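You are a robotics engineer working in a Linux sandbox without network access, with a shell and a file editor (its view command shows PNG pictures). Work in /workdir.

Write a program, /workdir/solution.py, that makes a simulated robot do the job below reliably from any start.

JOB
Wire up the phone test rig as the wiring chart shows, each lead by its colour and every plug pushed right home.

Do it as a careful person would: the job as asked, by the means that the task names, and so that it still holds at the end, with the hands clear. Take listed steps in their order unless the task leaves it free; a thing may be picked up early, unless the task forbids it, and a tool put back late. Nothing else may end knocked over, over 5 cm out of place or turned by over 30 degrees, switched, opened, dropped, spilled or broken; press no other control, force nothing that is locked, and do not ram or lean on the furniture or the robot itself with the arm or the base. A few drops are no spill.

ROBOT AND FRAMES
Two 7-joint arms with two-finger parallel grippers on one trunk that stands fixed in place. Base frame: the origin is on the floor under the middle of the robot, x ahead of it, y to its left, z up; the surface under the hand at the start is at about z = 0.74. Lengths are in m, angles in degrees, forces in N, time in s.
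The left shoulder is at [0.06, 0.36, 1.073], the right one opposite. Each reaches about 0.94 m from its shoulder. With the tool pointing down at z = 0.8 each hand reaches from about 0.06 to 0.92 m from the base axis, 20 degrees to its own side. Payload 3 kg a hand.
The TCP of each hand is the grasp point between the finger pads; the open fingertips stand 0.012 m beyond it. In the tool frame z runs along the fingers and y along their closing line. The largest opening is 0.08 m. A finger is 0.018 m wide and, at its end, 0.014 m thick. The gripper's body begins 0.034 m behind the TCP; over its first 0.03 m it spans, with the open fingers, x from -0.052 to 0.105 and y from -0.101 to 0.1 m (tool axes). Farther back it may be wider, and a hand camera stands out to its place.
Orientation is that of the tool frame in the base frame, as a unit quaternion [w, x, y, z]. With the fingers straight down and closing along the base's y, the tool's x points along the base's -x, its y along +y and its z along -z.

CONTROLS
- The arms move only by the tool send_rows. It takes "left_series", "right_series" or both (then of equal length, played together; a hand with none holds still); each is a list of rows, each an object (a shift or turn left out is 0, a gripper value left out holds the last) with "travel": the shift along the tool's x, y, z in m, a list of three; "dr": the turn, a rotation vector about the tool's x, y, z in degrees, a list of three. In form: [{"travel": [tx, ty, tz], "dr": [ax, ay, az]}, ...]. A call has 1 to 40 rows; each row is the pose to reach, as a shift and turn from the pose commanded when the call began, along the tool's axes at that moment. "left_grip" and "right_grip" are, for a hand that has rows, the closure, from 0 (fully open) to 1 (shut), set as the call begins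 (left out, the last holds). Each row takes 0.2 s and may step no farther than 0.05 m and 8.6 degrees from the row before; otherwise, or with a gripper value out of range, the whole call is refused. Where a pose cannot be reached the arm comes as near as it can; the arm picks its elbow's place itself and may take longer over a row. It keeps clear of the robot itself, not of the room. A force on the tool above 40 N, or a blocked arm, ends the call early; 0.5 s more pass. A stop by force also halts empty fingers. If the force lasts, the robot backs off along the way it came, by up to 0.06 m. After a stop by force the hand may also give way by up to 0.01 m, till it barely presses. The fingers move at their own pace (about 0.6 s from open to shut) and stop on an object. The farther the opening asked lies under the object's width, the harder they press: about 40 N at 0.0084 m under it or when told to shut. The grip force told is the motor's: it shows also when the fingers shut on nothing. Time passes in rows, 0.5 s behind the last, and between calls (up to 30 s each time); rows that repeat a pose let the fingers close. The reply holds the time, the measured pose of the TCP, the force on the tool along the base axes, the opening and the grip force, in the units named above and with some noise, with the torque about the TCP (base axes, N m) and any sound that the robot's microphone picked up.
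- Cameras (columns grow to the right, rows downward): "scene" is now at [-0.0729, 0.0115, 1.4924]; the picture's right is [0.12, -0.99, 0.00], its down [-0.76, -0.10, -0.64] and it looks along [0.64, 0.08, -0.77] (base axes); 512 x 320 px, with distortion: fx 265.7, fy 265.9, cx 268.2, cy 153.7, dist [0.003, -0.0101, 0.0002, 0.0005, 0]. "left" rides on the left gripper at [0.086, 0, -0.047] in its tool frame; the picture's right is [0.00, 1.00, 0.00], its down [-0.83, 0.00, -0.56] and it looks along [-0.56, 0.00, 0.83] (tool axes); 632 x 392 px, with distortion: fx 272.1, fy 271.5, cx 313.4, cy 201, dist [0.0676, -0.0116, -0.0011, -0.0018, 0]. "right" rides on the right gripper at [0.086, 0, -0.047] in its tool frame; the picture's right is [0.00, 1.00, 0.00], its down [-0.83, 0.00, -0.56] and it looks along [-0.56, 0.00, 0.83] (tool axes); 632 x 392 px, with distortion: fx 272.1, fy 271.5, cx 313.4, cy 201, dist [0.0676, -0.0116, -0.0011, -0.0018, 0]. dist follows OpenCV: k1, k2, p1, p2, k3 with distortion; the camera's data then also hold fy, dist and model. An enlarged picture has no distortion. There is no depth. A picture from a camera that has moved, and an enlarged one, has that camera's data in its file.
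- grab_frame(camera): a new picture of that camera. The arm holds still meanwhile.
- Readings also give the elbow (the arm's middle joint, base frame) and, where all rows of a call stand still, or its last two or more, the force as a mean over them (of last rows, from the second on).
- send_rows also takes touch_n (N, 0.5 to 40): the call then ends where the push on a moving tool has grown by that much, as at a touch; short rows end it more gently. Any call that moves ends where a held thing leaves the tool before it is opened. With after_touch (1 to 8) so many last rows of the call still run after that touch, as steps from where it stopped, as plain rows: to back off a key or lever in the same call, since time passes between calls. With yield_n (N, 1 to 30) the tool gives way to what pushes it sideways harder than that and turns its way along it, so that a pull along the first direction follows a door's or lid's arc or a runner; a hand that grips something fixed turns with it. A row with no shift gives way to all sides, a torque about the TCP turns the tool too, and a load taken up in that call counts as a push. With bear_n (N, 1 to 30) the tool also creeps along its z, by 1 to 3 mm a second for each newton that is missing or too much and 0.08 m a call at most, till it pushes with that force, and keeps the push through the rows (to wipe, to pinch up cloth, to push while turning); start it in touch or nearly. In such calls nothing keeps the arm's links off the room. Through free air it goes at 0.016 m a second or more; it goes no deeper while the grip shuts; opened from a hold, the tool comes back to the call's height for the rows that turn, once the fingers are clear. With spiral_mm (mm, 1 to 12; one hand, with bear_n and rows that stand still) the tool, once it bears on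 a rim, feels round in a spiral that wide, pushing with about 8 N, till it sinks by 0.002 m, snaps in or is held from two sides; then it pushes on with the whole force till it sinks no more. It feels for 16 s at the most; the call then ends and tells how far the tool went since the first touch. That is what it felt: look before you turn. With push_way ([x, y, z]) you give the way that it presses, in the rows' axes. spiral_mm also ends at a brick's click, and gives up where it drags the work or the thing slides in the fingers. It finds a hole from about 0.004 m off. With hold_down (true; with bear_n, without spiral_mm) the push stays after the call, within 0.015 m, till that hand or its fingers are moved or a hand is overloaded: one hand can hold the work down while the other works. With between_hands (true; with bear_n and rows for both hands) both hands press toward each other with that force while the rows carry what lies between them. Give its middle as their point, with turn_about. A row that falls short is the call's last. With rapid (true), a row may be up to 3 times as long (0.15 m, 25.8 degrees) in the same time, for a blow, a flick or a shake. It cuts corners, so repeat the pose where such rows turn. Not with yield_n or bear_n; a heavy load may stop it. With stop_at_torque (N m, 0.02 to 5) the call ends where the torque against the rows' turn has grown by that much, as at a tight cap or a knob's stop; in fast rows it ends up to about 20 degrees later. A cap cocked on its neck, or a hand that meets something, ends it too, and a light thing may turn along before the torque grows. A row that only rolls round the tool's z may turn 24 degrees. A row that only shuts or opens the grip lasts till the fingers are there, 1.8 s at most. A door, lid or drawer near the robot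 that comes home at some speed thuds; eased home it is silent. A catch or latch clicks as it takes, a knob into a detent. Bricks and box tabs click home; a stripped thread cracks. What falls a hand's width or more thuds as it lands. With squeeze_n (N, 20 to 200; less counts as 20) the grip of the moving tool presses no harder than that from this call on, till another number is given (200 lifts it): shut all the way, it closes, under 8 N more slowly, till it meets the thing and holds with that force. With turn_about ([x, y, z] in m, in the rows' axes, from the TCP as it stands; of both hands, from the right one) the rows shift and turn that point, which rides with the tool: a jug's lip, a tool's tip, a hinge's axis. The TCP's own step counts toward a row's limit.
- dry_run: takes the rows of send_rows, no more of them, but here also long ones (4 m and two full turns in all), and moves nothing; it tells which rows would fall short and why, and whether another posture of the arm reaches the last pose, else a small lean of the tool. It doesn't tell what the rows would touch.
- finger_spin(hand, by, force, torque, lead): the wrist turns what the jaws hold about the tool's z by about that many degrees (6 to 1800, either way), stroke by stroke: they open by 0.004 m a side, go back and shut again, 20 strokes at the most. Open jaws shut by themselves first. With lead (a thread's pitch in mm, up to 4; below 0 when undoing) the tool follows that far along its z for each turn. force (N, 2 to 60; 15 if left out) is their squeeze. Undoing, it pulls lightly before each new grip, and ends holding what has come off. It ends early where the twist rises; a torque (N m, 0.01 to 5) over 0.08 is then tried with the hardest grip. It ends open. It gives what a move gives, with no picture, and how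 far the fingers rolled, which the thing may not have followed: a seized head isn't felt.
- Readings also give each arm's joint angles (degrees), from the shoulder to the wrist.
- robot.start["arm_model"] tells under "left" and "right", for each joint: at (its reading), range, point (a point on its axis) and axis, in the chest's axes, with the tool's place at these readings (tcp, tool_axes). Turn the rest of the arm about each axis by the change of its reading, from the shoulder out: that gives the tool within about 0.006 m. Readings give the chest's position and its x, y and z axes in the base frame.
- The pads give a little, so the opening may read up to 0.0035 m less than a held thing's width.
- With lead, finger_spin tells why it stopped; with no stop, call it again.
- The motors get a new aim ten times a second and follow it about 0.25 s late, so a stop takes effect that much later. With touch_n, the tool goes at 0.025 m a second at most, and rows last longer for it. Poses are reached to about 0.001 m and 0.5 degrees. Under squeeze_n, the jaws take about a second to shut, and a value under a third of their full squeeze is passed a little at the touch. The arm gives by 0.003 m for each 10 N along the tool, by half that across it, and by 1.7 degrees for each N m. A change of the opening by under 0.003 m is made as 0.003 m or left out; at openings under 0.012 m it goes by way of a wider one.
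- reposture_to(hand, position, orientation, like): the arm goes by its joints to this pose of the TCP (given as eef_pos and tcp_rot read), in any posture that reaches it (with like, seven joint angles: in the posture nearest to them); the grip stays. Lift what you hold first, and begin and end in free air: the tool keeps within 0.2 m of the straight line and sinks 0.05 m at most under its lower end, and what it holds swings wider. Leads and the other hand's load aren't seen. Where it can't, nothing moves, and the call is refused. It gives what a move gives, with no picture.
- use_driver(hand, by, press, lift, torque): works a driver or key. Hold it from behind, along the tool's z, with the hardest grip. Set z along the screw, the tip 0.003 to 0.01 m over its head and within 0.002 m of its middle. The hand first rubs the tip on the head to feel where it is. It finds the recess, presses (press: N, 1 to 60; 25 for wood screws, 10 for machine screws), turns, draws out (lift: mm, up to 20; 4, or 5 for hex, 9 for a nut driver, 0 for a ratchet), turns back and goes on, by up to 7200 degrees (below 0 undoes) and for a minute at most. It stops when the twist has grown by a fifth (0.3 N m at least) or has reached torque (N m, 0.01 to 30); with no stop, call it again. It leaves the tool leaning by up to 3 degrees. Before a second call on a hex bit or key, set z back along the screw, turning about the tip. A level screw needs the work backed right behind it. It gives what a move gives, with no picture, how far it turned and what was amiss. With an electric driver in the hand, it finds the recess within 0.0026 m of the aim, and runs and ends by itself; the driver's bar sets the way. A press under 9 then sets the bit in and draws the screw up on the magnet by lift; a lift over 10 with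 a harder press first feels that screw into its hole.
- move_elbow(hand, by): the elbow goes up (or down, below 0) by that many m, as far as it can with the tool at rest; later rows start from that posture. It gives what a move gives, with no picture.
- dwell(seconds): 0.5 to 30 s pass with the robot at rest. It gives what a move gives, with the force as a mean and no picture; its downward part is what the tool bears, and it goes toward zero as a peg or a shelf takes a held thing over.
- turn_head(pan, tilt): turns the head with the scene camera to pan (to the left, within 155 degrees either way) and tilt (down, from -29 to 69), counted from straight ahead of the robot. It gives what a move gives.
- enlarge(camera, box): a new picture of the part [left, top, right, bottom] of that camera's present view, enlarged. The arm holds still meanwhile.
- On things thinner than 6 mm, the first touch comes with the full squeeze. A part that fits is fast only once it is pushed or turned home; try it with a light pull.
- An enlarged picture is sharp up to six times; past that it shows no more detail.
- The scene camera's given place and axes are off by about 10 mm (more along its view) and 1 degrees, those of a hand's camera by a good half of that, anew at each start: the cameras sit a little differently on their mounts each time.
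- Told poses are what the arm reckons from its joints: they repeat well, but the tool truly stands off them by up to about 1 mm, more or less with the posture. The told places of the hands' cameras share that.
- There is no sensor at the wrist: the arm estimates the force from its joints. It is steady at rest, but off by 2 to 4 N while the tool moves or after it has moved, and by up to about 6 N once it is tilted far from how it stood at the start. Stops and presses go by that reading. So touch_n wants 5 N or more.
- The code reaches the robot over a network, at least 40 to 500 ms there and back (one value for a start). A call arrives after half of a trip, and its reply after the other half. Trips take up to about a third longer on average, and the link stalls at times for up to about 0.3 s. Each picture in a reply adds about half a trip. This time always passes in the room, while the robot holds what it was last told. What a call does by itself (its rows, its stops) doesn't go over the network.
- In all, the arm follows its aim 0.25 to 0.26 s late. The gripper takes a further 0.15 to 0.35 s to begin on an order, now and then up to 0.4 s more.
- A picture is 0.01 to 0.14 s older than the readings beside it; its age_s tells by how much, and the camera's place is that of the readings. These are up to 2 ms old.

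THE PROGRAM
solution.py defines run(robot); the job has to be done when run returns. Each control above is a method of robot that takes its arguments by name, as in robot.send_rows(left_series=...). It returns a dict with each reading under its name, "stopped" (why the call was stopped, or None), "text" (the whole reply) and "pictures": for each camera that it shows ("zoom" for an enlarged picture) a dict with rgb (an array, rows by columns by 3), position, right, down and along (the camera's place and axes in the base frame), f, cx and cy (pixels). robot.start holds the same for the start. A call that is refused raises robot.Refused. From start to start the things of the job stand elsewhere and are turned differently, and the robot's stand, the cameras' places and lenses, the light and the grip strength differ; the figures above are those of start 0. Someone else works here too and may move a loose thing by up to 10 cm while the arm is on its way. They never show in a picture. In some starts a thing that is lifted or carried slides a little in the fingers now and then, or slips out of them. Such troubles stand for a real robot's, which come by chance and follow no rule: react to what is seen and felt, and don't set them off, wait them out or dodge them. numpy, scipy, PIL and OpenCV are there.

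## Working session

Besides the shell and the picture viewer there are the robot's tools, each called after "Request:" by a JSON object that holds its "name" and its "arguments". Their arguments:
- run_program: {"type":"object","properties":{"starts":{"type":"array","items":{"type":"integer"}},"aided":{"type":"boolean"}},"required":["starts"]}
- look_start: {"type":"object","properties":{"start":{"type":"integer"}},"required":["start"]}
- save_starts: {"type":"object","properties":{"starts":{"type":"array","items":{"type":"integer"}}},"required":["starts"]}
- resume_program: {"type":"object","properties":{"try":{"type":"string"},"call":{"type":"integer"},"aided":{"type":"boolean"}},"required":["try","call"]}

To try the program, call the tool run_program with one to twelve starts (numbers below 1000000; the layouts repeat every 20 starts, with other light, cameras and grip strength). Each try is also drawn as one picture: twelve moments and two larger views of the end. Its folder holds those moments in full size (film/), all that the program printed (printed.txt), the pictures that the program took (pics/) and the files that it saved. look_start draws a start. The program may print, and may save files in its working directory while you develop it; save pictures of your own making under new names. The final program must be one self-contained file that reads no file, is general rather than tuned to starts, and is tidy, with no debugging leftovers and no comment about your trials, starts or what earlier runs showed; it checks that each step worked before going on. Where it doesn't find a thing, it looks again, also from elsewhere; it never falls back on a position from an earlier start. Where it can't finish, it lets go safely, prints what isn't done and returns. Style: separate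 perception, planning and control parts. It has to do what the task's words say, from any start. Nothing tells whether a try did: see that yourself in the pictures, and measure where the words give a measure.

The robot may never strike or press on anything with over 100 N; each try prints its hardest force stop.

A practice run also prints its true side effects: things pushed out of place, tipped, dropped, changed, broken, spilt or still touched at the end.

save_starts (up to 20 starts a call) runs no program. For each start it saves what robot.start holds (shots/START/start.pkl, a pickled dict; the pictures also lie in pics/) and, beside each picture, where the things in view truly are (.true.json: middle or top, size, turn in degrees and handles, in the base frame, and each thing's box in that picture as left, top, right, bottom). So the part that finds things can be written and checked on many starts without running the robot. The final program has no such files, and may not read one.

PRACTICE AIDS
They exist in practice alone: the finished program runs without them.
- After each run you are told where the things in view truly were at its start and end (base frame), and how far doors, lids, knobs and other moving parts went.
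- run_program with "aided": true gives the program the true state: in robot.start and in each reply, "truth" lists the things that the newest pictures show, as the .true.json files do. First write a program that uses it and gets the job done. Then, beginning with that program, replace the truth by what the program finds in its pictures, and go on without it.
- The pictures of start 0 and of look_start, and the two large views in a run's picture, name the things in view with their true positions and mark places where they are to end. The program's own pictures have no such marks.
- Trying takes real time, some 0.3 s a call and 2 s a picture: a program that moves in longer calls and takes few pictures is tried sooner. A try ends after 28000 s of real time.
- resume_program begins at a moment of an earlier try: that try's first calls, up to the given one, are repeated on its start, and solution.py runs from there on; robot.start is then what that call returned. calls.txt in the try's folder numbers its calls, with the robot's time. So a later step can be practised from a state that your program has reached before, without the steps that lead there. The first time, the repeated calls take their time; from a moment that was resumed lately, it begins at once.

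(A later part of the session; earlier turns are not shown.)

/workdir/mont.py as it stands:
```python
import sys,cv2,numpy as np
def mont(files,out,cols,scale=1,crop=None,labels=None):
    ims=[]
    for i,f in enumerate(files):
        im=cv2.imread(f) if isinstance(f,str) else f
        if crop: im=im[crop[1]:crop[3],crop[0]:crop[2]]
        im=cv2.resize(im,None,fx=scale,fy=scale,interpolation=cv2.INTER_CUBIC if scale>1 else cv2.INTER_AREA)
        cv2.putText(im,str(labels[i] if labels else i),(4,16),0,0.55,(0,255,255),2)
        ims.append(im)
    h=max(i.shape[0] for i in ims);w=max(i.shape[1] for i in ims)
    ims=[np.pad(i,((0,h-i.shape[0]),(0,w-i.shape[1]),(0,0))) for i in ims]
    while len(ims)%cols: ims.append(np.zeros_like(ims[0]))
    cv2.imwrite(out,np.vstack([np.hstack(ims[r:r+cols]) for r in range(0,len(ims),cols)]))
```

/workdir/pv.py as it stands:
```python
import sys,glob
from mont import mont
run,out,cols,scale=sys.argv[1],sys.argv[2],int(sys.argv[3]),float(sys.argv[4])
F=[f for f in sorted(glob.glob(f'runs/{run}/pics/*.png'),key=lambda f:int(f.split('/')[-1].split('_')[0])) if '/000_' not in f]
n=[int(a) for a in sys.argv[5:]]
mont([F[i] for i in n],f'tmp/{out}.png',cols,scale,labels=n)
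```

```bash
cd /workdir && cat > t68.py <<'EOF'
import re,glob,numpy as np
n=0
for f in sorted(glob.glob('runs/0[34]*/out.txt')):
    last=[]
    for l in open(f):
        if ' posture' in l: last=[l.split()[-1]]
        if '>>' in l and 'stopped=None' not in l: last.append('STOP')
        if ' STEP' in l: last.append(re.sub(r'[()]','',l[l.find('grasp='):l.find('draw')])+l[l.find('bl='):].strip())
        if ' gripped' in l:
            n+=1; e=np.array(re.search(r'err=\[(.*?)\]',l)[1].split(),float)
            if np.linalg.norm(e)>1.9 and 'STOP' not in last: print(f[5:-8],' '.join(l.split()[1:]).replace('gripped',''),' '.join(last)[:150])
print(n)
EOF
python3 t68.py | cut -c1-230 | tail -32; sed -n 238,246p runs/044_start0/calls.txt
```

```text
033_start90 c99 p45  gap=0.0095 force=[ 1.9 1. -1.9] err=[-0.2 0.1 2.5] same=True grasp=13.588, 16.0, 0.018, 0.011, 0.02, 4.8 entry=None bl=set() at=[ 0.5316 -0.2886  0.7454]
033_start90 c943 p337  gap=0.0019 force=[ 0.5 -0.4 -1.2] err=[1.7 0.9 4.2] same=True grasp=-52.297, 0.0, 0.043, 0.004, 0.013, 59.295 entry=[0.    0.008 0.   ] bl=set() at=[ 0.5009 -0.2449  0.744 ]
035_start90 c25 p6  gap=0.0011 force=[2.3 0.9 1.9] err=[3. 0.3 4.1] same=False grasp=-70.349, 0.0, 0.043, 0.004, 0.013, 40.402 entry=[-0.001   0.0039  0.    ] bl=set() at=[ 0.5091 -0.2704  0.744 ]
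037_start150 c582 p216  gap=0 force=[-3.2 0. 2.8] err=[-0.2 0.1 4. ] same=False grasp=-16.44, 12.0, 0.109, 0.004, 0.013, 107.4 entry=[0.0085 0.0085 0.    ] bl=set() at=[ 0.5967 -0.1458  0.744 ]
037_start150 c603 p223  gap=0 force=[-2.5 -0.8 0.9] err=[-2.3 0.8 2.9] same=True grasp=17.579, 0.0, 0.051, 0.004, 0.013, 79.0 entry=[0.   0.02 0.  ] bl=set() at=[ 0.4578 -0.0785  0.744 ]
037_start44 c296 p128  gap=0.009 force=[-2.1 0.3 1.5] err=[ 0.4 -0.5 2.4] same=True grasp=-0.111, 28.0, 0.012, 0.011, 0.058, 67.179 entry=None bl=set() at=[0.6272 0.2946 0.7454]
038_start150 c165 p71  gap=0.0154 force=[-0.5 2.1 2.2] err=[-0.5 0.2 2.7] same=False grasp=-7.058, 16.0, 0.018, 0.016, 0.032, 54.8 entry=None bl=set() at=[ 0.479  -0.1247  0.7445]
038_start67 c114 p47  gap=0.0091 force=[ 0.9 -0.3 1.3] err=[-0.6 -0.1 3.1] same=False grasp=7.615, 24.0, 0.021, 0.011, 0.02, 37.2 entry=None bl=set() at=[0.6089 0.1373 0.7454]
038_start67 c147 p54  gap=0 force=[0.7 0.3 0.2] err=[ 0.9 -0.3 4.2] same=True grasp=22.751, 12.0, 0.065, 0.004, 0.013, 57.8 entry=[0.0021 0.0077 0.    ] bl=set() at=[0.6921 0.2235 0.7454]
038_start67 c225 p80  gap=0.0091 force=[ 0.4 -0.5 0.7] err=[ 2.4 -0.5 3.3] same=True grasp=47.385, 24.0, 0.021, 0.011, 0.023, 22.158 entry=[0.    0.004 0.   ] bl=set() at=[0.5857 0.2669 0.7454]
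038_start84 c102 p56  gap=0.0019 force=[-0.4 0.5 4.3] err=[0.2 1.8 0.6] same=True grasp=6.239, 0.0, 0.06, 0.004, 0.013, 46.0 entry=None bl=set() at=[ 0.6099 -0.2845  0.7454]
038_start84 c419 p158  gap=0.0091 force=[0.3 1.7 1. ] err=[-0.5 -1.6 3.3] same=False grasp=47.363, 24.0, 0.021, 0.011, 0.02, 139.554 entry=None bl={'black'} at=[0.5083 0.126  0.7454]
038_start92 c112 p47  gap=0.0091 force=[-2.6 -0.4 3.2] err=[ 0.3 -0.3 2.3] same=False grasp=-16.135, 28.0, 0.024, 0.011, 0.02, 58.4 entry=None bl={'red'} at=[0.6023 0.0928 0.7454]
038_start98 c114 p47  gap=0.0097 force=[0. 0.8 1.7] err=[-0.5 -0.2 2.9] same=False grasp=24.375, 16.0, 0.018, 0.011, 0.026, 30.8 entry=None bl=set() at=[0.5725 0.0631 0.7454]
038_start98 c253 p88  gap=0.0097 force=[-0.7 -0.4 0.9] err=[-0.3 0.5 3. ] same=True grasp=68.686, 0.0, 0.015, 0.011, 0.058, 61.553 entry=None bl=set() at=[ 0.5087 -0.1915  0.7454]
039_start90 c173 p68  gap=0.0148 force=[-0.1 0.2 2.1] err=[0.8 0.4 2.4] same=True grasp=24.545, 16.0, 0.018, 0.016, 0.025, 56.8 entry=None bl={'red'} at=[ 0.485  -0.1183  0.7445]
040_start150 c164 p71  gap=0.015 force=[-1.5 1.3 3. ] err=[0.3 1.2 2.8] same=False grasp=-5.618, 16.0, 0.018, 0.016, 0.032, 64.8 entry=None bl={'red'} at=[ 0.479  -0.1241  0.7445]
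040_start44 c154 p77  gap=0 force=[ 2.6 -0.8 1.4] err=[1. 0.1 3.9] same=False grasp=-88.877, 0.0, 0.1, 0.004, 0.013, 96.582 entry=None bl=set() at=[ 0.5404 -0.3159  0.7454]
040_start44 c210 p97  gap=0.0093 force=[ 0.6 -0.6 5.3] err=[-0.4 0.7 2. ] same=False grasp=-3.24, 28.0, 0.026, 0.011, 0.058, 56.4 entry=None bl=set() at=[ 0.6354 -0.1725  0.7454]
040_start7 c116 p47  gap=0.009 force=[-2.1 0.5 3.6] err=[-0.3 0.8 2.6] same=False grasp=9.185, 24.0, 0.021, 0.011, 0.02, 55.2 entry=None bl={'black'} at=[0.6087 0.1386 0.7454]
040_start70 c142 p61  gap=0.015 force=[ 0.8 -0.1 -0.7] err=[-0.3 -0.1 2.6] same=True grasp=11.862, 16.0, 0.018, 0.016, 0.025, 6.8 entry=None bl=set() at=[ 0.4644 -0.1249  0.7445]
042_start0 c346 p114  gap=0.0148 force=[ 3.6 -0.1 0.3] err=[1.7 0.2 3.1] same=False grasp=49.855, 20.0, 0.02, 0.016, 0.025, 108.728 entry=None bl={'green'} at=[ 0.612  -0.2217  0.7445]
042_start104 c187 p87  gap=0.0095 force=[0.8 0.1 5.3] err=[-0.3 0.5 2.3] same=False grasp=-1.034, 28.0, 0.026, 0.011, 0.058, 56.4 entry=None bl=set() at=[ 0.6346 -0.1764  0.7454]
042_start18 c411 p143  gap=0.0096 force=[ 1.3 2.4 -0.2] err=[ 0.7 -0.2 3. ] same=True grasp=148.108, 0.0, 0.015, 0.011, 0.02, 60.466 entry=[0. 0. 0.] bl=set() at=[ 0.5311 -0.2418  0.7454]
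042_start9 c240 p79  gap=0.0022 force=[-1.6 -0.7 0.1] err=[ 0.2 -0.1 3.5] same=True grasp=20.594, 0.0, 0.068, 0.004, 0.013, 55.533 entry=None bl=set() at=[ 0.4804 -0.3017  0.7454]
042_start9 c298 p101  gap=0.015 force=[-0.9 -2.1 0.6] err=[ 0.4 -0.2 3. ] same=False grasp=33.812, 20.0, 0.02, 0.016, 0.025, 126.0 entry=None bl={'green'} at=[ 0.4615 -0.2442  0.7445]
044_start0 c244 p85  gap=0 force=[ 2.1 0.8 -1.3] err=[-0.6 2. 4. ] same=False grasp=-11.418, 0.0, 0.076, 0.004, 0.013, 68.0 entry=None bl=set() at=[ 0.5207 -0.2654  0.7454]
044_start17 c445 p147  gap=0.0095 force=[-1.6 0.7 0.6] err=[ 1.4 -0.8 1.1] same=True grasp=-2.594, 28.0, 0.024, 0.011, 0.02, 16.6 entry=[0.0077 0.0021 0.    ] bl=set() at=[ 0.6096 -0.3377  0.7454]
044_start6 c352 p118  gap=0.0151 force=[-1.6 -0.3 4.1] err=[0.3 0.6 2.4] same=False grasp=88.043, 24.0, 0.021, 0.016, 0.025, 131.656 entry=None bl={'green'} at=[ 0.4473 -0.1849  0.7445]
044_start60 c264 p86  gap=0 force=[ 0.1 -1.2 -0.5] err=[-0.9 2. 4. ] same=False grasp=-11.518, 0.0, 0.076, 0.004, 0.013, 64.0 entry=None bl=set() at=[ 0.5184 -0.2636  0.7454]
044_start7 c159 p64  gap=0.009 force=[-2.2 0. 2.7] err=[0.5 1. 2.6] same=False grasp=8.086, 24.0, 0.021, 0.011, 0.02, 43.2 entry=None bl=set() at=[0.609  0.1378 0.7454]
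1031
238 424.7 s enlarge
239 424.9 s grab_frame
240 428.3 s reposture_to
241 430.4 s send_rows
242 433.8 s send_rows
243 434.8 s send_rows
244 436.4 s send_rows
245 438.1 s send_rows
246 439.3 s send_rows
```

```bash
cd /workdir && sed -i '/DEBUG("matrices"/d' src/40_plan.py && python3 tidy.py && ./mk.sh final && cp solution.py tmp/solution_v16_final.py && grep -n -i "debug\|open(\|pickle\|truth\|trial\|earlier run" solution.py; python3 -c "import solution; print(solution.run)"
```

```text
attrs set()
default never overridden outline count
max line 128 lines>130: 0 >120: 30
1973 solution.py
<function run at 0x7f4a6c5b2e80>
```

Request:
{"name": "run_program", "arguments": {"starts": [120,121,122,123,124,125,126,127,128,129]}}

```text
start 120: the program ran to its end; ended at 852 s after 457 calls; force stops 0; side effects: none; picture: runs/045_start120/film.png
truly, at the start (base frame, m): blue lead middle [0.577, 0.336, 0.742]; blue phone plug middle [0.681, 0.297, 0.744], turned -125.0 degrees; blue usb plug middle [0.649, 0.251, 0.744], turned -125.0 degrees; red lead middle [0.539, 0.069, 0.742]; red banana plug middle [0.653, 0.059, 0.745], turned -110.0 degrees; red banana plug middle [0.634, 0.006, 0.745], turned -108.0 degrees; black lead middle [0.521, 0.089, 0.745]; black banana plug middle [0.6, 0.174, 0.745], turned -54.0 degrees; black banana plug middle [0.628, 0.127, 0.746], turned -54.0 degrees; white lead middle [0.538, -0.062, 0.742]; white usb plug middle [0.648, -0.044, 0.744], turned -96.0 degrees; white phone plug middle [0.642, -0.1, 0.744], turned -96.0 degrees; yellow lead middle [0.405, -0.211, 0.742]; yellow usb plug middle [0.517, -0.206, 0.744], turned -102.0 degrees; yellow power plug middle [0.506, -0.261, 0.745], turned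 -102.0 degrees; green lead middle [0.522, -0.215, 0.743]
truly, at the end (base frame, m): blue lead middle [0.585, 0.218, 0.759]; blue phone plug middle [0.691, 0.261, 0.776], turned -90.0 degrees; blue usb plug middle [0.691, 0.18, 0.776], turned -90.0 degrees; red lead middle [0.585, 0.076, 0.758]; red banana plug middle [0.693, 0.128, 0.776], turned -90.0 degrees; red banana plug middle [0.693, 0.022, 0.776], turned -90.0 degrees; black lead middle [0.584, 0.034, 0.76]; black banana plug middle [0.693, 0.086, 0.776], turned -90.0 degrees; black banana plug middle [0.693, -0.016, 0.776], turned -90.0 degrees; white lead middle [0.588, -0.119, 0.758]; white usb plug middle [0.691, -0.058, 0.776], turned -90.0 degrees; white phone plug middle [0.691, -0.187, 0.776], turned -91.0 degrees; yellow lead middle [0.599, -0.211, 0.761]; yellow usb plug middle [0.691, -0.098, 0.776], turned -90.0 degrees; yellow power plug middle [0.692, -0.321, 0.776], turned -90.0 degrees; green lead middle [0.586, -0.245, 0.758]
All twelve plugs are home.

start 121: the program ran to its end; ended at 76 s after 39 calls; force stops 0; side effects: none; picture: runs/045_start121/film.png
truly, at the start (base frame, m): blue lead middle [0.532, 0.383, 0.742]; blue phone plug middle [0.637, 0.419, 0.744], turned -85.0 degrees; blue usb plug middle [0.642, 0.364, 0.744], turned -85.0 degrees; red lead middle [0.532, 0.165, 0.742]; red banana plug middle [0.643, 0.138, 0.745], turned -118.0 degrees; red banana plug middle [0.617, 0.088, 0.745], turned -118.0 degrees; black lead middle [0.505, 0.28, 0.742]; black banana plug middle [0.616, 0.252, 0.745], turned -119.0 degrees; black banana plug middle [0.59, 0.202, 0.745], turned -119.0 degrees; white lead middle [0.54, -0.012, 0.742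]; white usb plug middle [0.64, 0.037, 0.744], turned -79.0 degrees; white phone plug middle [0.65, -0.018, 0.744], turned -79.0 degrees; yellow lead middle [0.489, -0.143, 0.743]; yellow usb plug middle [0.594, -0.173, 0.745], turned -120.0 degrees; yellow power plug middle [0.571, -0.222, 0.745], turned -121.0 degrees; green lead middle [0.545, -0.115, 0.743]
truly, at the end (base frame, m): blue lead middle [0.532, 0.383, 0.742]; blue phone plug middle [0.637, 0.419, 0.744], turned -85.0 degrees; blue usb plug middle [0.642, 0.364, 0.744], turned -85.0 degrees; red lead middle [0.532, 0.165, 0.742]; red banana plug middle [0.643, 0.138, 0.745], turned -118.0 degrees; red banana plug middle [0.617, 0.088, 0.745], turned -118.0 degrees; black lead middle [0.505, 0.28, 0.742]; black banana plug middle [0.616, 0.252, 0.745], turned -119.0 degrees; black banana plug middle [0.59, 0.202, 0.745], turned -119.0 degrees; white lead middle [0.54, -0.012, 0.742]; white usb plug middle [0.64, 0.037, 0.744], turned -79.0 degrees; white phone plug middle [0.65, -0.018, 0.744], turned -79.0 degrees; yellow lead middle [0.489, -0.143, 0.743]; yellow usb plug middle [0.594, -0.173, 0.745], turned -120.0 degrees; green lead middle [0.545, -0.115, 0.743]; green audio plug middle [0.644, -0.06, 0.745], turned -75.0 degrees
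Stopped: the right hand didn't find the sockets.
Not plugged in: blue phone, supply USB, supply OUT+, supply OUT-, meter IN+, meter IN-, meter USB A, meter USB B, red phone, red phone jack, speaker AUX, speaker DC.

start 122: the program ran to its end; ended at 933 s after 517 calls; force stops 0; side effects: none; picture: runs/045_start122/film.png
truly, at the start (base frame, m): blue lead middle [0.362, 0.335, 0.742]; blue phone plug middle [0.468, 0.371, 0.744], turned -86.0 degrees; blue usb plug middle [0.472, 0.315, 0.744], turned -86.0 degrees; red lead middle [0.377, 0.201, 0.744]; red banana plug middle [0.487, 0.174, 0.745], turned -117.0 degrees; red banana plug middle [0.462, 0.125, 0.745], turned -118.0 degrees; black lead middle [0.463, 0.247, 0.743]; black banana plug middle [0.573, 0.284, 0.745], turned -86.0 degrees; black banana plug middle [0.576, 0.229, 0.745], turned -87.0 degrees; white lead middle [0.429, 0.098, 0.742]; white usb plug middle [0.539, 0.078, 0.744], turned -115.0 degrees; white phone plug middle [0.514, 0.027, 0.744], turned -115.0 degrees; yellow lead middle [0.461, -0.288, 0.742]; yellow usb plug middle [0.545, -0.213, 0.744], turned -63.0 degrees; yellow power plug middle [0.571, -0.263, 0.745], turned -63.0 degrees; green lead middle [0.414, -0.092, 0.742]
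truly, at the end (base frame, m): blue lead middle [0.485, 0.319, 0.759]; blue phone plug middle [0.591, 0.361, 0.776], turned -90.0 degrees; blue usb plug middle [0.591, 0.28, 0.776], turned -90.0 degrees; red lead middle [0.485, 0.179, 0.758]; red banana plug middle [0.593, 0.228, 0.776], turned -90.0 degrees; red banana plug middle [0.593, 0.122, 0.776], turned -90.0 degrees; black lead middle [0.484, 0.133, 0.759]; black banana plug middle [0.593, 0.186, 0.776], turned -90.0 degrees; black banana plug middle [0.593, 0.084, 0.776], turned -90.0 degrees; white lead middle [0.488, -0.023, 0.759]; white usb plug middle [0.591, 0.042, 0.776], turned -90.0 degrees; white phone plug middle [0.591, -0.087, 0.776], turned -90.0 degrees; yellow lead middle [0.499, -0.108, 0.762]; yellow usb plug middle [0.591, 0.002, 0.776], turned -90.0 degrees; yellow power plug middle [0.592, -0.221, 0.776], turned -91.0 degrees; green lead middle [0.485, -0.153, 0.758]
All twelve plugs are home.

start 123: the program ran to its end; ended at 971 s after 466 calls; force stops 0; side effects: none; picture: runs/045_start123/film.png
truly, at the start (base frame, m): blue lead middle [0.448, 0.308, 0.742]; blue phone plug middle [0.556, 0.28, 0.744], turned -119.0 degrees; blue usb plug middle [0.529, 0.231, 0.744], turned -119.0 degrees; red lead middle [0.462, 0.082, 0.742]; red banana plug middle [0.578, 0.074, 0.745], turned -112.0 degrees; red banana plug middle [0.556, 0.022, 0.745], turned -112.0 degrees; black lead middle [0.415, 0.184, 0.742]; black banana plug middle [0.526, 0.156, 0.745], turned -118.0 degrees; black banana plug middle [0.5, 0.107, 0.745], turned -118.0 degrees; white lead middle [0.446, -0.195, 0.742]; white usb plug middle [0.523, -0.118, 0.744], turned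 -64.0 degrees; white phone plug middle [0.555, -0.165, 0.744], turned -60.0 degrees; yellow lead middle [0.36, -0.321, 0.742]; yellow usb plug middle [0.471, -0.307, 0.744], turned -97.0 degrees; yellow power plug middle [0.464, -0.362, 0.745], turned -97.0 degrees; green lead middle [0.385, -0.226, 0.743]
truly, at the end (base frame, m): blue lead middle [0.485, 0.22, 0.76]; blue phone plug middle [0.591, 0.261, 0.776], turned -90.0 degrees; blue usb plug middle [0.591, 0.18, 0.776], turned -90.0 degrees; red lead middle [0.486, 0.063, 0.758]; red banana plug middle [0.593, 0.128, 0.776], turned -90.0 degrees; red banana plug middle [0.593, 0.022, 0.776], turned -90.0 degrees; black lead middle [0.486, 0.05, 0.759]; black banana plug middle [0.593, 0.086, 0.776], turned -90.0 degrees; black banana plug middle [0.593, -0.016, 0.776], turned -90.0 degrees; white lead middle [0.488, -0.121, 0.759]; white usb plug middle [0.591, -0.058, 0.776], turned -90.0 degrees; white phone plug middle [0.591, -0.187, 0.776], turned -90.0 degrees; yellow lead middle [0.498, -0.209, 0.764]; yellow usb plug middle [0.591, -0.098, 0.776], turned -90.0 degrees; yellow power plug middle [0.592, -0.321, 0.776], turned -90.0 degrees; green lead middle [0.485, -0.244, 0.758]
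Going on from a new look: the left hand was stopped.
All twelve plugs are home.

start 124: the program ran to its end; ended at 1295 s after 766 calls; force stops 2, the hardest at 122 N; side effects: none; picture: runs/045_start124/film.png
truly, at the start (base frame, m): blue lead middle [0.492, 0.331, 0.742]; blue phone plug middle [0.599, 0.36, 0.744], turned -89.0 degrees; blue usb plug middle [0.6, 0.304, 0.744], turned -89.0 degrees; red lead middle [0.407, 0.077, 0.742]; red banana plug middle [0.519, 0.101, 0.745], turned -92.0 degrees; red banana plug middle [0.517, 0.045, 0.745], turned -92.0 degrees; black lead middle [0.434, 0.232, 0.742]; black banana plug middle [0.549, 0.233, 0.745], turned -104.0 degrees; black banana plug middle [0.536, 0.179, 0.745], turned -104.0 degrees; white lead middle [0.539, 0.036, 0.742]; white usb plug middle [0.614, 0.105, 0.744], turned -119.0 degrees; white phone plug middle [0.587, 0.056, 0.744], turned -119.0 degrees; yellow lead middle [0.389, -0.221, 0.742]; yellow usb plug middle [0.477, -0.153, 0.744], turned -67.0 degrees; yellow power plug middle [0.5, -0.204, 0.745], turned -67.0 degrees; green lead middle [0.518, -0.226, 0.743]
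truly, at the end (base frame, m): blue lead middle [0.535, 0.269, 0.76]; blue phone plug middle [0.641, 0.311, 0.776], turned -90.0 degrees; blue usb plug middle [0.641, 0.23, 0.776], turned -90.0 degrees; red lead middle [0.541, 0.1, 0.759]; red banana plug middle [0.643, 0.178, 0.776], turned -90.0 degrees; red banana plug middle [0.643, 0.072, 0.776], turned -90.0 degrees; black lead middle [0.535, 0.086, 0.756]; black banana plug middle [0.643, 0.136, 0.776], turned -90.0 degrees; black banana plug middle [0.643, 0.034, 0.776], turned -90.0 degrees; white lead middle [0.547, -0.095, 0.759]; white usb plug middle [0.641, -0.008, 0.776], turned -90.0 degrees; white phone plug middle [0.641, -0.137, 0.776], turned -91.0 degrees; yellow lead middle [0.549, -0.16, 0.758]; yellow usb plug middle [0.641, -0.048, 0.776], turned -89.0 degrees; yellow power plug middle [0.642, -0.271, 0.776], turned -90.0 degrees; green lead middle [0.541, -0.183, 0.755]
Going on from a new look: the fingers didn't close on the yellow lead alone.
Going on from a new look: the fingers didn't close on the green lead alone.
Going on from a new look: the green plug sits badly in the fingers.
All twelve plugs are home.

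start 125: the program ran to its end; ended at 733 s after 429 calls; force stops 0; side effects: none; picture: runs/045_start125/film.png
truly, at the start (base frame, m): blue lead middle [0.353, 0.27, 0.743]; blue phone plug middle [0.441, 0.332, 0.744], turned -70.0 degrees; blue usb plug middle [0.47, 0.271, 0.744], turned -80.0 degrees; red lead middle [0.393, 0.094, 0.742]; red banana plug middle [0.489, 0.156, 0.745], turned -71.0 degrees; red banana plug middle [0.507, 0.103, 0.745], turned -71.0 degrees; black lead middle [0.442, 0.26, 0.742]; black banana plug middle [0.557, 0.275, 0.745], turned -95.0 degrees; black banana plug middle [0.55, 0.22, 0.745], turned -95.0 degrees; white lead middle [0.35, -0.001, 0.743]; white usb plug middle [0.456, 0.032, 0.744], turned -86.0 degrees; white phone plug middle [0.457, -0.01, 0.745], turned -82.0 degrees; yellow lead middle [0.391, -0.218, 0.742]; yellow usb plug middle [0.501, -0.196, 0.744], turned -94.0 degrees; yellow power plug middle [0.498, -0.252, 0.745], turned -94.0 degrees; green lead middle [0.426, -0.059, 0.742]
truly, at the end (base frame, m): blue lead middle [0.485, 0.327, 0.758]; blue phone plug middle [0.591, 0.361, 0.776], turned -90.0 degrees; blue usb plug middle [0.591, 0.28, 0.776], turned -90.0 degrees; red lead middle [0.485, 0.175, 0.758]; red banana plug middle [0.593, 0.228, 0.776], turned -90.0 degrees; red banana plug middle [0.593, 0.122, 0.776], turned -90.0 degrees; black lead middle [0.484, 0.134, 0.76]; black banana plug middle [0.593, 0.186, 0.776], turned -90.0 degrees; black banana plug middle [0.593, 0.084, 0.776], turned -90.0 degrees; white lead middle [0.488, -0.024, 0.759]; white usb plug middle [0.591, 0.042, 0.776], turned -90.0 degrees; white phone plug middle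 [0.591, -0.087, 0.776], turned -90.0 degrees; yellow lead middle [0.498, -0.11, 0.761]; yellow usb plug middle [0.591, 0.001, 0.776], turned -88.0 degrees; yellow power plug middle [0.592, -0.221, 0.776], turned -90.0 degrees; green lead middle [0.485, -0.153, 0.757]
All twelve plugs are home.

start 126: the program ran to its end; ended at 801 s after 453 calls; force stops 0; side effects: none; picture: runs/045_start126/film.png
truly, at the start (base frame, m): blue lead middle [0.508, 0.323, 0.742]; blue phone plug middle [0.605, 0.378, 0.744], turned -75.0 degrees; blue usb plug middle [0.62, 0.324, 0.744], turned -75.0 degrees; red lead middle [0.476, 0.004, 0.743]; red banana plug middle [0.551, 0.089, 0.745], turned -58.0 degrees; red banana plug middle [0.587, 0.041, 0.745], turned -61.0 degrees; black lead middle [0.42, 0.172, 0.742]; black banana plug middle [0.53, 0.204, 0.745], turned -88.0 degrees; black banana plug middle [0.532, 0.148, 0.745], turned -88.0 degrees; white lead middle [0.484, -0.026, 0.744]; white usb plug middle [0.597, -0.017, 0.745], turned -98.0 degrees; white phone plug middle [0.584, -0.071, 0.744], turned -100.0 degrees; yellow lead middle [0.34, -0.285, 0.741]; yellow usb plug middle [0.434, -0.225, 0.744], turned -72.0 degrees; yellow power plug middle [0.452, -0.277, 0.745], turned -72.0 degrees; green lead middle [0.38, -0.152, 0.742]
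truly, at the end (base frame, m): blue lead middle [0.535, 0.268, 0.759]; blue phone plug middle [0.641, 0.311, 0.776], turned -90.0 degrees; blue usb plug middle [0.641, 0.23, 0.776], turned -90.0 degrees; red lead middle [0.554, 0.082, 0.759]; red banana plug middle [0.643, 0.178, 0.776], turned -90.0 degrees; red banana plug middle [0.643, 0.072, 0.776], turned -90.0 degrees; black lead middle [0.535, 0.089, 0.757]; black banana plug middle [0.643, 0.136, 0.776], turned -90.0 degrees; black banana plug middle [0.643, 0.034, 0.776], turned -90.0 degrees; white lead middle [0.542, -0.053, 0.757]; white usb plug middle [0.641, -0.008, 0.777], turned -90.0 degrees; white phone plug middle [0.641, -0.136, 0.776], turned -92.0 degrees; yellow lead middle [0.549, -0.159, 0.759]; yellow usb plug middle [0.641, -0.048, 0.776], turned -90.0 degrees; yellow power plug middle [0.642, -0.271, 0.776], turned -90.0 degrees; green lead middle [0.535, -0.199, 0.758]
All twelve plugs are home.

start 127: the program ran to its end; ended at 842 s after 467 calls; force stops 0; side effects: none; picture: runs/045_start127/film.png
truly, at the start (base frame, m): blue lead middle [0.569, 0.332, 0.742]; blue phone plug middle [0.68, 0.343, 0.744], turned -99.0 degrees; blue usb plug middle [0.672, 0.288, 0.744], turned -99.0 degrees; red lead middle [0.491, 0.092, 0.742]; red banana plug middle [0.597, 0.137, 0.745], turned -81.0 degrees; red banana plug middle [0.605, 0.082, 0.745], turned -81.0 degrees; black lead middle [0.553, 0.168, 0.742]; black banana plug middle [0.658, 0.207, 0.745], turned -79.0 degrees; black banana plug middle [0.668, 0.152, 0.745], turned -79.0 degrees; white lead middle [0.486, -0.082, 0.742]; white usb plug middle [0.567, -0.005, 0.744], turned -62.0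 degrees; white phone plug middle [0.594, -0.055, 0.744], turned -62.0 degrees; yellow lead middle [0.511, -0.29, 0.742]; yellow usb plug middle [0.621, -0.27, 0.744], turned -94.0 degrees; yellow power plug middle [0.617, -0.326, 0.745], turned -94.0 degrees; green lead middle [0.522, -0.158, 0.742]
truly, at the end (base frame, m): blue lead middle [0.585, 0.268, 0.759]; blue phone plug middle [0.691, 0.311, 0.776], turned -90.0 degrees; blue usb plug middle [0.691, 0.23, 0.776], turned -90.0 degrees; red lead middle [0.586, 0.126, 0.755]; red banana plug middle [0.693, 0.178, 0.776], turned -90.0 degrees; red banana plug middle [0.693, 0.072, 0.776], turned -90.0 degrees; black lead middle [0.584, 0.091, 0.759]; black banana plug middle [0.693, 0.136, 0.776], turned -90.0 degrees; black banana plug middle [0.693, 0.034, 0.776], turned -90.0 degrees; white lead middle [0.588, -0.073, 0.758]; white usb plug middle [0.691, -0.008, 0.776], turned -90.0 degrees; white phone plug middle [0.691, -0.137, 0.776], turned -90.0 degrees; yellow lead middle [0.598, -0.159, 0.763]; yellow usb plug middle [0.691, -0.048, 0.776], turned -90.0 degrees; yellow power plug middle [0.692, -0.271, 0.776], turned -91.0 degrees; green lead middle [0.585, -0.195, 0.757]
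All twelve plugs are home.

start 128: the program ran to its end; ended at 792 s after 469 calls; force stops 0; side effects: none; picture: runs/045_start128/film.png
truly, at the start (base frame, m): blue lead middle [0.481, 0.343, 0.742]; blue phone plug middle [0.589, 0.319, 0.744], turned -117.0 degrees; blue usb plug middle [0.564, 0.269, 0.744], turned -117.0 degrees; red lead middle [0.45, 0.023, 0.742]; red banana plug middle [0.563, 0.042, 0.745], turned -95.0 degrees; red banana plug middle [0.559, -0.014, 0.745], turned -95.0 degrees; black lead middle [0.406, 0.125, 0.742]; black banana plug middle [0.515, 0.16, 0.745], turned -86.0 degrees; black banana plug middle [0.519, 0.104, 0.745], turned -86.0 degrees; white lead middle [0.374, -0.086, 0.742]; white usb plug middle [0.467, -0.025, 0.744], turned -72.0 degrees; white phone plug middle [0.484, -0.079, 0.744], turned -72.0 degrees; yellow lead middle [0.446, -0.308, 0.742]; yellow usb plug middle [0.558, -0.31, 0.744], turned -105.0 degrees; yellow power plug middle [0.544, -0.364, 0.745], turned -105.0 degrees; green lead middle [0.322, -0.214, 0.742]
truly, at the end (base frame, m): blue lead middle [0.485, 0.218, 0.759]; blue phone plug middle [0.591, 0.261, 0.776], turned -90.0 degrees; blue usb plug middle [0.591, 0.18, 0.776], turned -90.0 degrees; red lead middle [0.487, 0.06, 0.759]; red banana plug middle [0.593, 0.128, 0.776], turned -90.0 degrees; red banana plug middle [0.593, 0.022, 0.776], turned -90.0 degrees; black lead middle [0.485, 0.042, 0.76]; black banana plug middle [0.593, 0.086, 0.776], turned -90.0 degrees; black banana plug middle [0.593, -0.016, 0.776], turned -90.0 degrees; white lead middle [0.487, -0.123, 0.758]; white usb plug middle [0.591, -0.058, 0.776], turned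 -89.0 degrees; white phone plug middle [0.591, -0.187, 0.776], turned -91.0 degrees; yellow lead middle [0.498, -0.209, 0.762]; yellow usb plug middle [0.591, -0.098, 0.776], turned -89.0 degrees; yellow power plug middle [0.592, -0.321, 0.776], turned -90.0 degrees; green lead middle [0.486, -0.239, 0.755]
All twelve plugs are home.

start 129: the program ran to its end; ended at 846 s after 453 calls; force stops 0; side effects: none; picture: runs/045_start129/film.png
truly, at the start (base frame, m): blue lead middle [0.421, 0.249, 0.742]; blue phone plug middle [0.525, 0.288, 0.744], turned -84.0 degrees; blue usb plug middle [0.531, 0.232, 0.744], turned -84.0 degrees; red lead middle [0.46, 0.078, 0.742]; red banana plug middle [0.575, 0.086, 0.745], turned -100.0 degrees; red banana plug middle [0.564, 0.031, 0.745], turned -100.0 degrees; black lead middle [0.379, 0.14, 0.742]; black banana plug middle [0.482, 0.19, 0.745], turned -78.0 degrees; black banana plug middle [0.493, 0.135, 0.745], turned -79.0 degrees; white lead middle [0.36, -0.129, 0.742]; white usb plug middle [0.442, -0.055, 0.744], turned -63.0 degrees; white phone plug middle [0.468, -0.104, 0.744], turned -63.0 degrees; yellow lead middle [0.357, -0.319, 0.743]; yellow usb plug middle [0.448, -0.255, 0.745], turned -69.0 degrees; yellow power plug middle [0.469, -0.306, 0.745], turned -69.0 degrees; green lead middle [0.469, -0.249, 0.742]
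truly, at the end (base frame, m): blue lead middle [0.485, 0.219, 0.759]; blue phone plug middle [0.591, 0.261, 0.776], turned -90.0 degrees; blue usb plug middle [0.591, 0.18, 0.776], turned -90.0 degrees; red lead middle [0.485, 0.077, 0.758]; red banana plug middle [0.593, 0.128, 0.776], turned -90.0 degrees; red banana plug middle [0.593, 0.022, 0.776], turned -90.0 degrees; black lead middle [0.484, 0.033, 0.759]; black banana plug middle [0.593, 0.086, 0.776], turned -90.0 degrees; black banana plug middle [0.593, -0.016, 0.776], turned -90.0 degrees; white lead middle [0.488, -0.123, 0.759]; white usb plug middle [0.591, -0.058, 0.776], turned -90.0 degrees; white phone plug middle [0.591, -0.187, 0.776], turned -91.0 degrees; yellow lead middle [0.498, -0.209, 0.761]; yellow usb plug middle [0.591, -0.098, 0.776], turned -89.0 degrees; yellow power plug middle [0.592, -0.321, 0.776], turned -91.0 degrees; green lead middle [0.485, -0.252, 0.757]
All twelve plugs are home.
```

```bash
cd /workdir; cat src/20_rig.py; cat runs/045_start121/calls.txt | tr '\n' ';' | cut -c1-900; echo; ls runs/045_start121/pics/*.png | xargs -n1 basename | tr '\n' ' '; cat t56.py; grep -v "send_rows$\|enlarge$\|grab_frame$\|reposture_to$" runs/045_start124/calls.txt | head
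```

```text
# ======================================================================
# Perception: the rig and its sockets
# ======================================================================

def find_meter(view):
    """Rough middle of the meter's socket row from its orange lid, or None."""
    step = 0.002
    points = grid(np.array([0.70, 0.0, TABLE_Z + METER_HEIGHT]), -step * EX, -step * EY, 150, 300)
    hsv = cv2.cvtColor(view.sample(points), cv2.COLOR_RGB2HSV)
    orange = (hsv[..., 0] > 6) & (hsv[..., 0] < 19) & (hsv[..., 1] > 170) & (hsv[..., 2] > 80)
    mask = (orange & view.shows(points)).astype(np.uint8)
    for operation in (cv2.MORPH_CLOSE, cv2.MORPH_OPEN):
        mask = cv2.morphologyEx(mask, operation, np.ones((7, 7)))
    count, labels, stats, _ = cv2.connectedComponentsWithStats(mask)
    for k in sorted(range(1, count), key=lambda k: -stats[k, 4]):
        if 0.14 < stats[k, 2] * step < 0.21 and 0.06 < stats[k, 3] * step < 0.13:
            lid = points[labels == k]
            middle = (lid.min(0) + lid.max(0)) / 2
            return np.array([middle[0] - 0.045, middle[1], TABLE_Z + SOCKET_HEIGHT])
    return None


def line_strength(rgb, step):
    """Stands out where a thin, light grey line is drawn on a dark or coloured face."""
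    grey = np.log(rgb.min(2).astype(np.float32) + 25)
    return cv2.GaussianBlur(grey, (0, 0), 0.0002 / step) - cv2.GaussianBlur(grey, (0, 0), 0.0009 / step)


def socket_template(kind, step, blur):
    shapes = SOCKET_OUTLINES[kind]
    rows, columns = (int((shapes[-1][k] + 0.0015) / step) for k in (-1, 0))
    z, y = np.mgrid[-rows:rows + 1, -columns:columns + 1] * step
    drawn = np.zeros(z.shape, np.float32)
    for shape in shapes:
        off = np.hypot(y, z) - shape[0] if len(shape) == 1 else np.maximum(abs(y) - shape[0], abs(z) - shape[1])
        drawn += np.exp(-0.5 * (off / blur) ** 2)
    return drawn - cv2.GaussianBlur(drawn, (0, 0), 0.0009 / step, borderType=cv2.BORDER_CONSTANT)


def best_match(scores):
    """Row and column of the highest score, from the middle and to part of a pixel, and that score."""
    i, j = np.unravel_index(np.argmax(scores), scores.shape)
    if not (0 < i < scores.shape[0] - 1 and 0 < j < scores.shape[1] - 1):
        return 0.0, 0.0, 0.0

    def vertex(a, b, c):
        return 0.5 * (a - c) / (a - 2 * b + c - 1e-9)

    return (i + vertex(*scores[i - 1:i + 2, j]) - scores.shape[0] // 2,
            j + vertex(*scores[i, j - 1:j + 2]) - scores.shape[1] // 2, float(scores[i, j]))


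def socket_scores(view, place, kind, reach, step, blur):
    """How well the socket's outline matches at each shift within `reach` of `place`."""
    template = socket_template(kind, step, blur)
    extra = int(reach / step)
    points = grid(place, -step * EZ, -step * EY, template.shape[0] // 2 + extra, template.shape[1] // 2 + extra)
    lines = line_strength(view.sample(points), step) * view.shows(points)
    scores = cv2.matchTemplate(lines.astype(np.float32) + 1e-4 * np.cos(np.arange(lines.shape[1], dtype=np.float32)),
                               template, cv2.TM_CCOEFF_NORMED)
    return np.nan_to_num(scores)


def find_socket(view, place, kind, reach=0.0025, whole=True):
    """Where the socket shows on the face through `place`, whole or at least in part, or None."""
    step = 0.00015
    i, j, score = best_match(socket_scores(view, place, kind, reach, step, 0.0004))
    found = place - step * (i * EZ + j * EY)
    if not whole:
        DEBUG("socket", score=score, shift=(found - place) * 1000)
        return found if score > 0.35 else None
    wide, high = SOCKET_OUTLINES[kind][-1][0], SOCKET_OUTLINES[kind][-1][-1]
    corners = grid(found, (high + 0.001) * EZ, (wide + 0.001) * EY, 1, 1)
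    return found if score > 0.55 and view.shows(corners).all() else None


def find_socket_row(view, middle, reach):
    """Where the middle of the meter's socket row seems to be in this view, or None."""
    step, best, found = 0.0004, 2.0, None
    for dx in np.arange(-reach, reach, 0.003):
        total = 0.0
        for socket in SOCKETS:
            place = middle + [dx, socket.offset, 0]
            if view.shows(place, -30):
                scores = socket_scores(view, place, socket.kind, reach, step, 0.0006)
                total = total + cv2.GaussianBlur(cv2.dilate(np.maximum(scores, 0), np.ones((5, 5))), (0, 0), 1.0)
        if np.ndim(total):
            i, j, score = best_match(total)
            if score > best:
                best, found = score, middle + [dx, -j * step, -i * step]
    return found


def adjust_bundle(pictures, sightings, places):
    """Camera mount and place of the row of sockets that agree best with the sightings (picture, socket, pixel)."""
    which, socket, pixels = (np.array(column) for column in zip(*sightings))

    def unpack(v):
        return v[:6], places + v[6:9] + np.cross(v[9:], places - places.mean(0))

    def misfit(v):
        mount, moved = unpack(v)
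        seen = np.array([View(p, mount).project(moved) for p in pictures])[which, socket]
        return np.r_[(seen - pixels).ravel() / 0.3, v[:3] / 0.008, v[3:6] / 0.015, v[9:] / [0.002, 0.002, 0.005]]

    start = least_squares(misfit, np.zeros(12), x_scale=0.001, max_nfev=10).x
    fit = least_squares(misfit, start, loss="cauchy", f_scale=2.0, x_scale=0.001, max_nfev=20)
    errors = np.linalg.norm(fit.fun[:pixels.size].reshape(-1, 2), axis=1) * 0.3
    return (*unpack(fit.x), errors)


def calibrate(pictures, middle):
    """From one hand's pictures of the sockets: its camera's mount and the sockets' places, or None."""
    offsets = np.array([[0, socket.offset, 0] for socket in SOCKETS])
    guesses, reach = [], 0.05
    for picture in pictures:
        row = find_socket_row(View(picture), middle, reach)
        guesses.append(None if row is None else row + offsets)
        if row is not None:
            middle, reach = row, 0.024
    mount, places = None, middle + offsets
    for _ in range(2):
        sightings = []
        for n, (picture, guess) in enumerate(zip(pictures, guesses)):
            view = View(picture, mount)
            for k, socket in enumerate(SOCKETS):
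                if guess is not None and view.shows(guess[k]):
                    found = find_socket(view, guess[k], socket.kind)
                    if found is not None:
                        sightings.append((n, k, view.project(found)))
        if len({s[0] for s in sightings}) < 4:
            return None
        mount, places, errors = adjust_bundle(pictures, sightings, places.mean(0) + offsets - offsets.mean(0))
        guesses = [places] * len(pictures)
    DEBUG("cal", mount=mount, n=len(errors), med=np.median(errors), worst=errors.max(), ends=places[[0, 5, 11]].ravel())
    return (mount, places) if (errors < 1.0).sum() >= 16 and np.median(errors) < 0.6 else None
1 1.4 s send_rows;2 3.8 s send_rows;3 3.8 s grab_frame;4 4.0 s enlarge;5 8.2 s send_rows;6 10.0 s send_rows;7 10.1 s enlarge;8 12.3 s send_rows;9 12.4 s enlarge;10 14.6 s send_rows;11 14.6 s enlarge;12 16.9 s send_rows;13 16.9 s enlarge;14 19.0 s send_rows;15 19.0 s enlarge;16 32.6 s send_rows;17 34.0 s send_rows;18 35.8 s send_rows;19 35.9 s enlarge;20 38.1 s send_rows;21 38.1 s enlarge;22 40.4 s send_rows;23 40.4 s enlarge;24 42.6 s send_rows;25 42.7 s enlarge;26 44.7 s send_rows;27 44.8 s enlarge;28 63.5 s send_rows;29 64.9 s send_rows;30 66.7 s send_rows;31 66.8 s enlarge;32 69.0 s send_rows;33 69.1 s enlarge;34 71.3 s send_rows;35 71.3 s enlarge;36 73.6 s send_rows;37 73.6 s enlarge;38 75.7 s send_rows;39 75.7 s enlarge;

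000_left.png 000_right.png 000_scene.png 003_scene.png 004_zoom.png 008_zoom.png 010_zoom.png 012_zoom.png 015_zoom.png 017_zoom.png 022_zoom.png 025_zoom.png 027_zoom.png 029_zoom.png 032_zoom.png 037_zoom.png 040_zoom.png 042_zoom.png 044_zoom.png 047_zoom.png # t56.py RUN COLS SCALE names...: hand pictures of any run, turned upright
import sys,cv2,numpy as np
from mont import mont
run=sys.argv[1]; ims=[]
for n in sys.argv[4:]:
    im=cv2.imread(f'runs/{run}/pics/{n}.png')[::-1,::-1]; ims.append(np.ascontiguousarray(im[30:370,110:530]))
mont(ims,'tmp/b.png',int(sys.argv[2]),float(sys.argv[3]),labels=sys.argv[4:])
```

```bash
cd /workdir && python3 pv.py 045_start121 b 3 0.8 0 2 3 4 5 6
```

```text
(no output)
```

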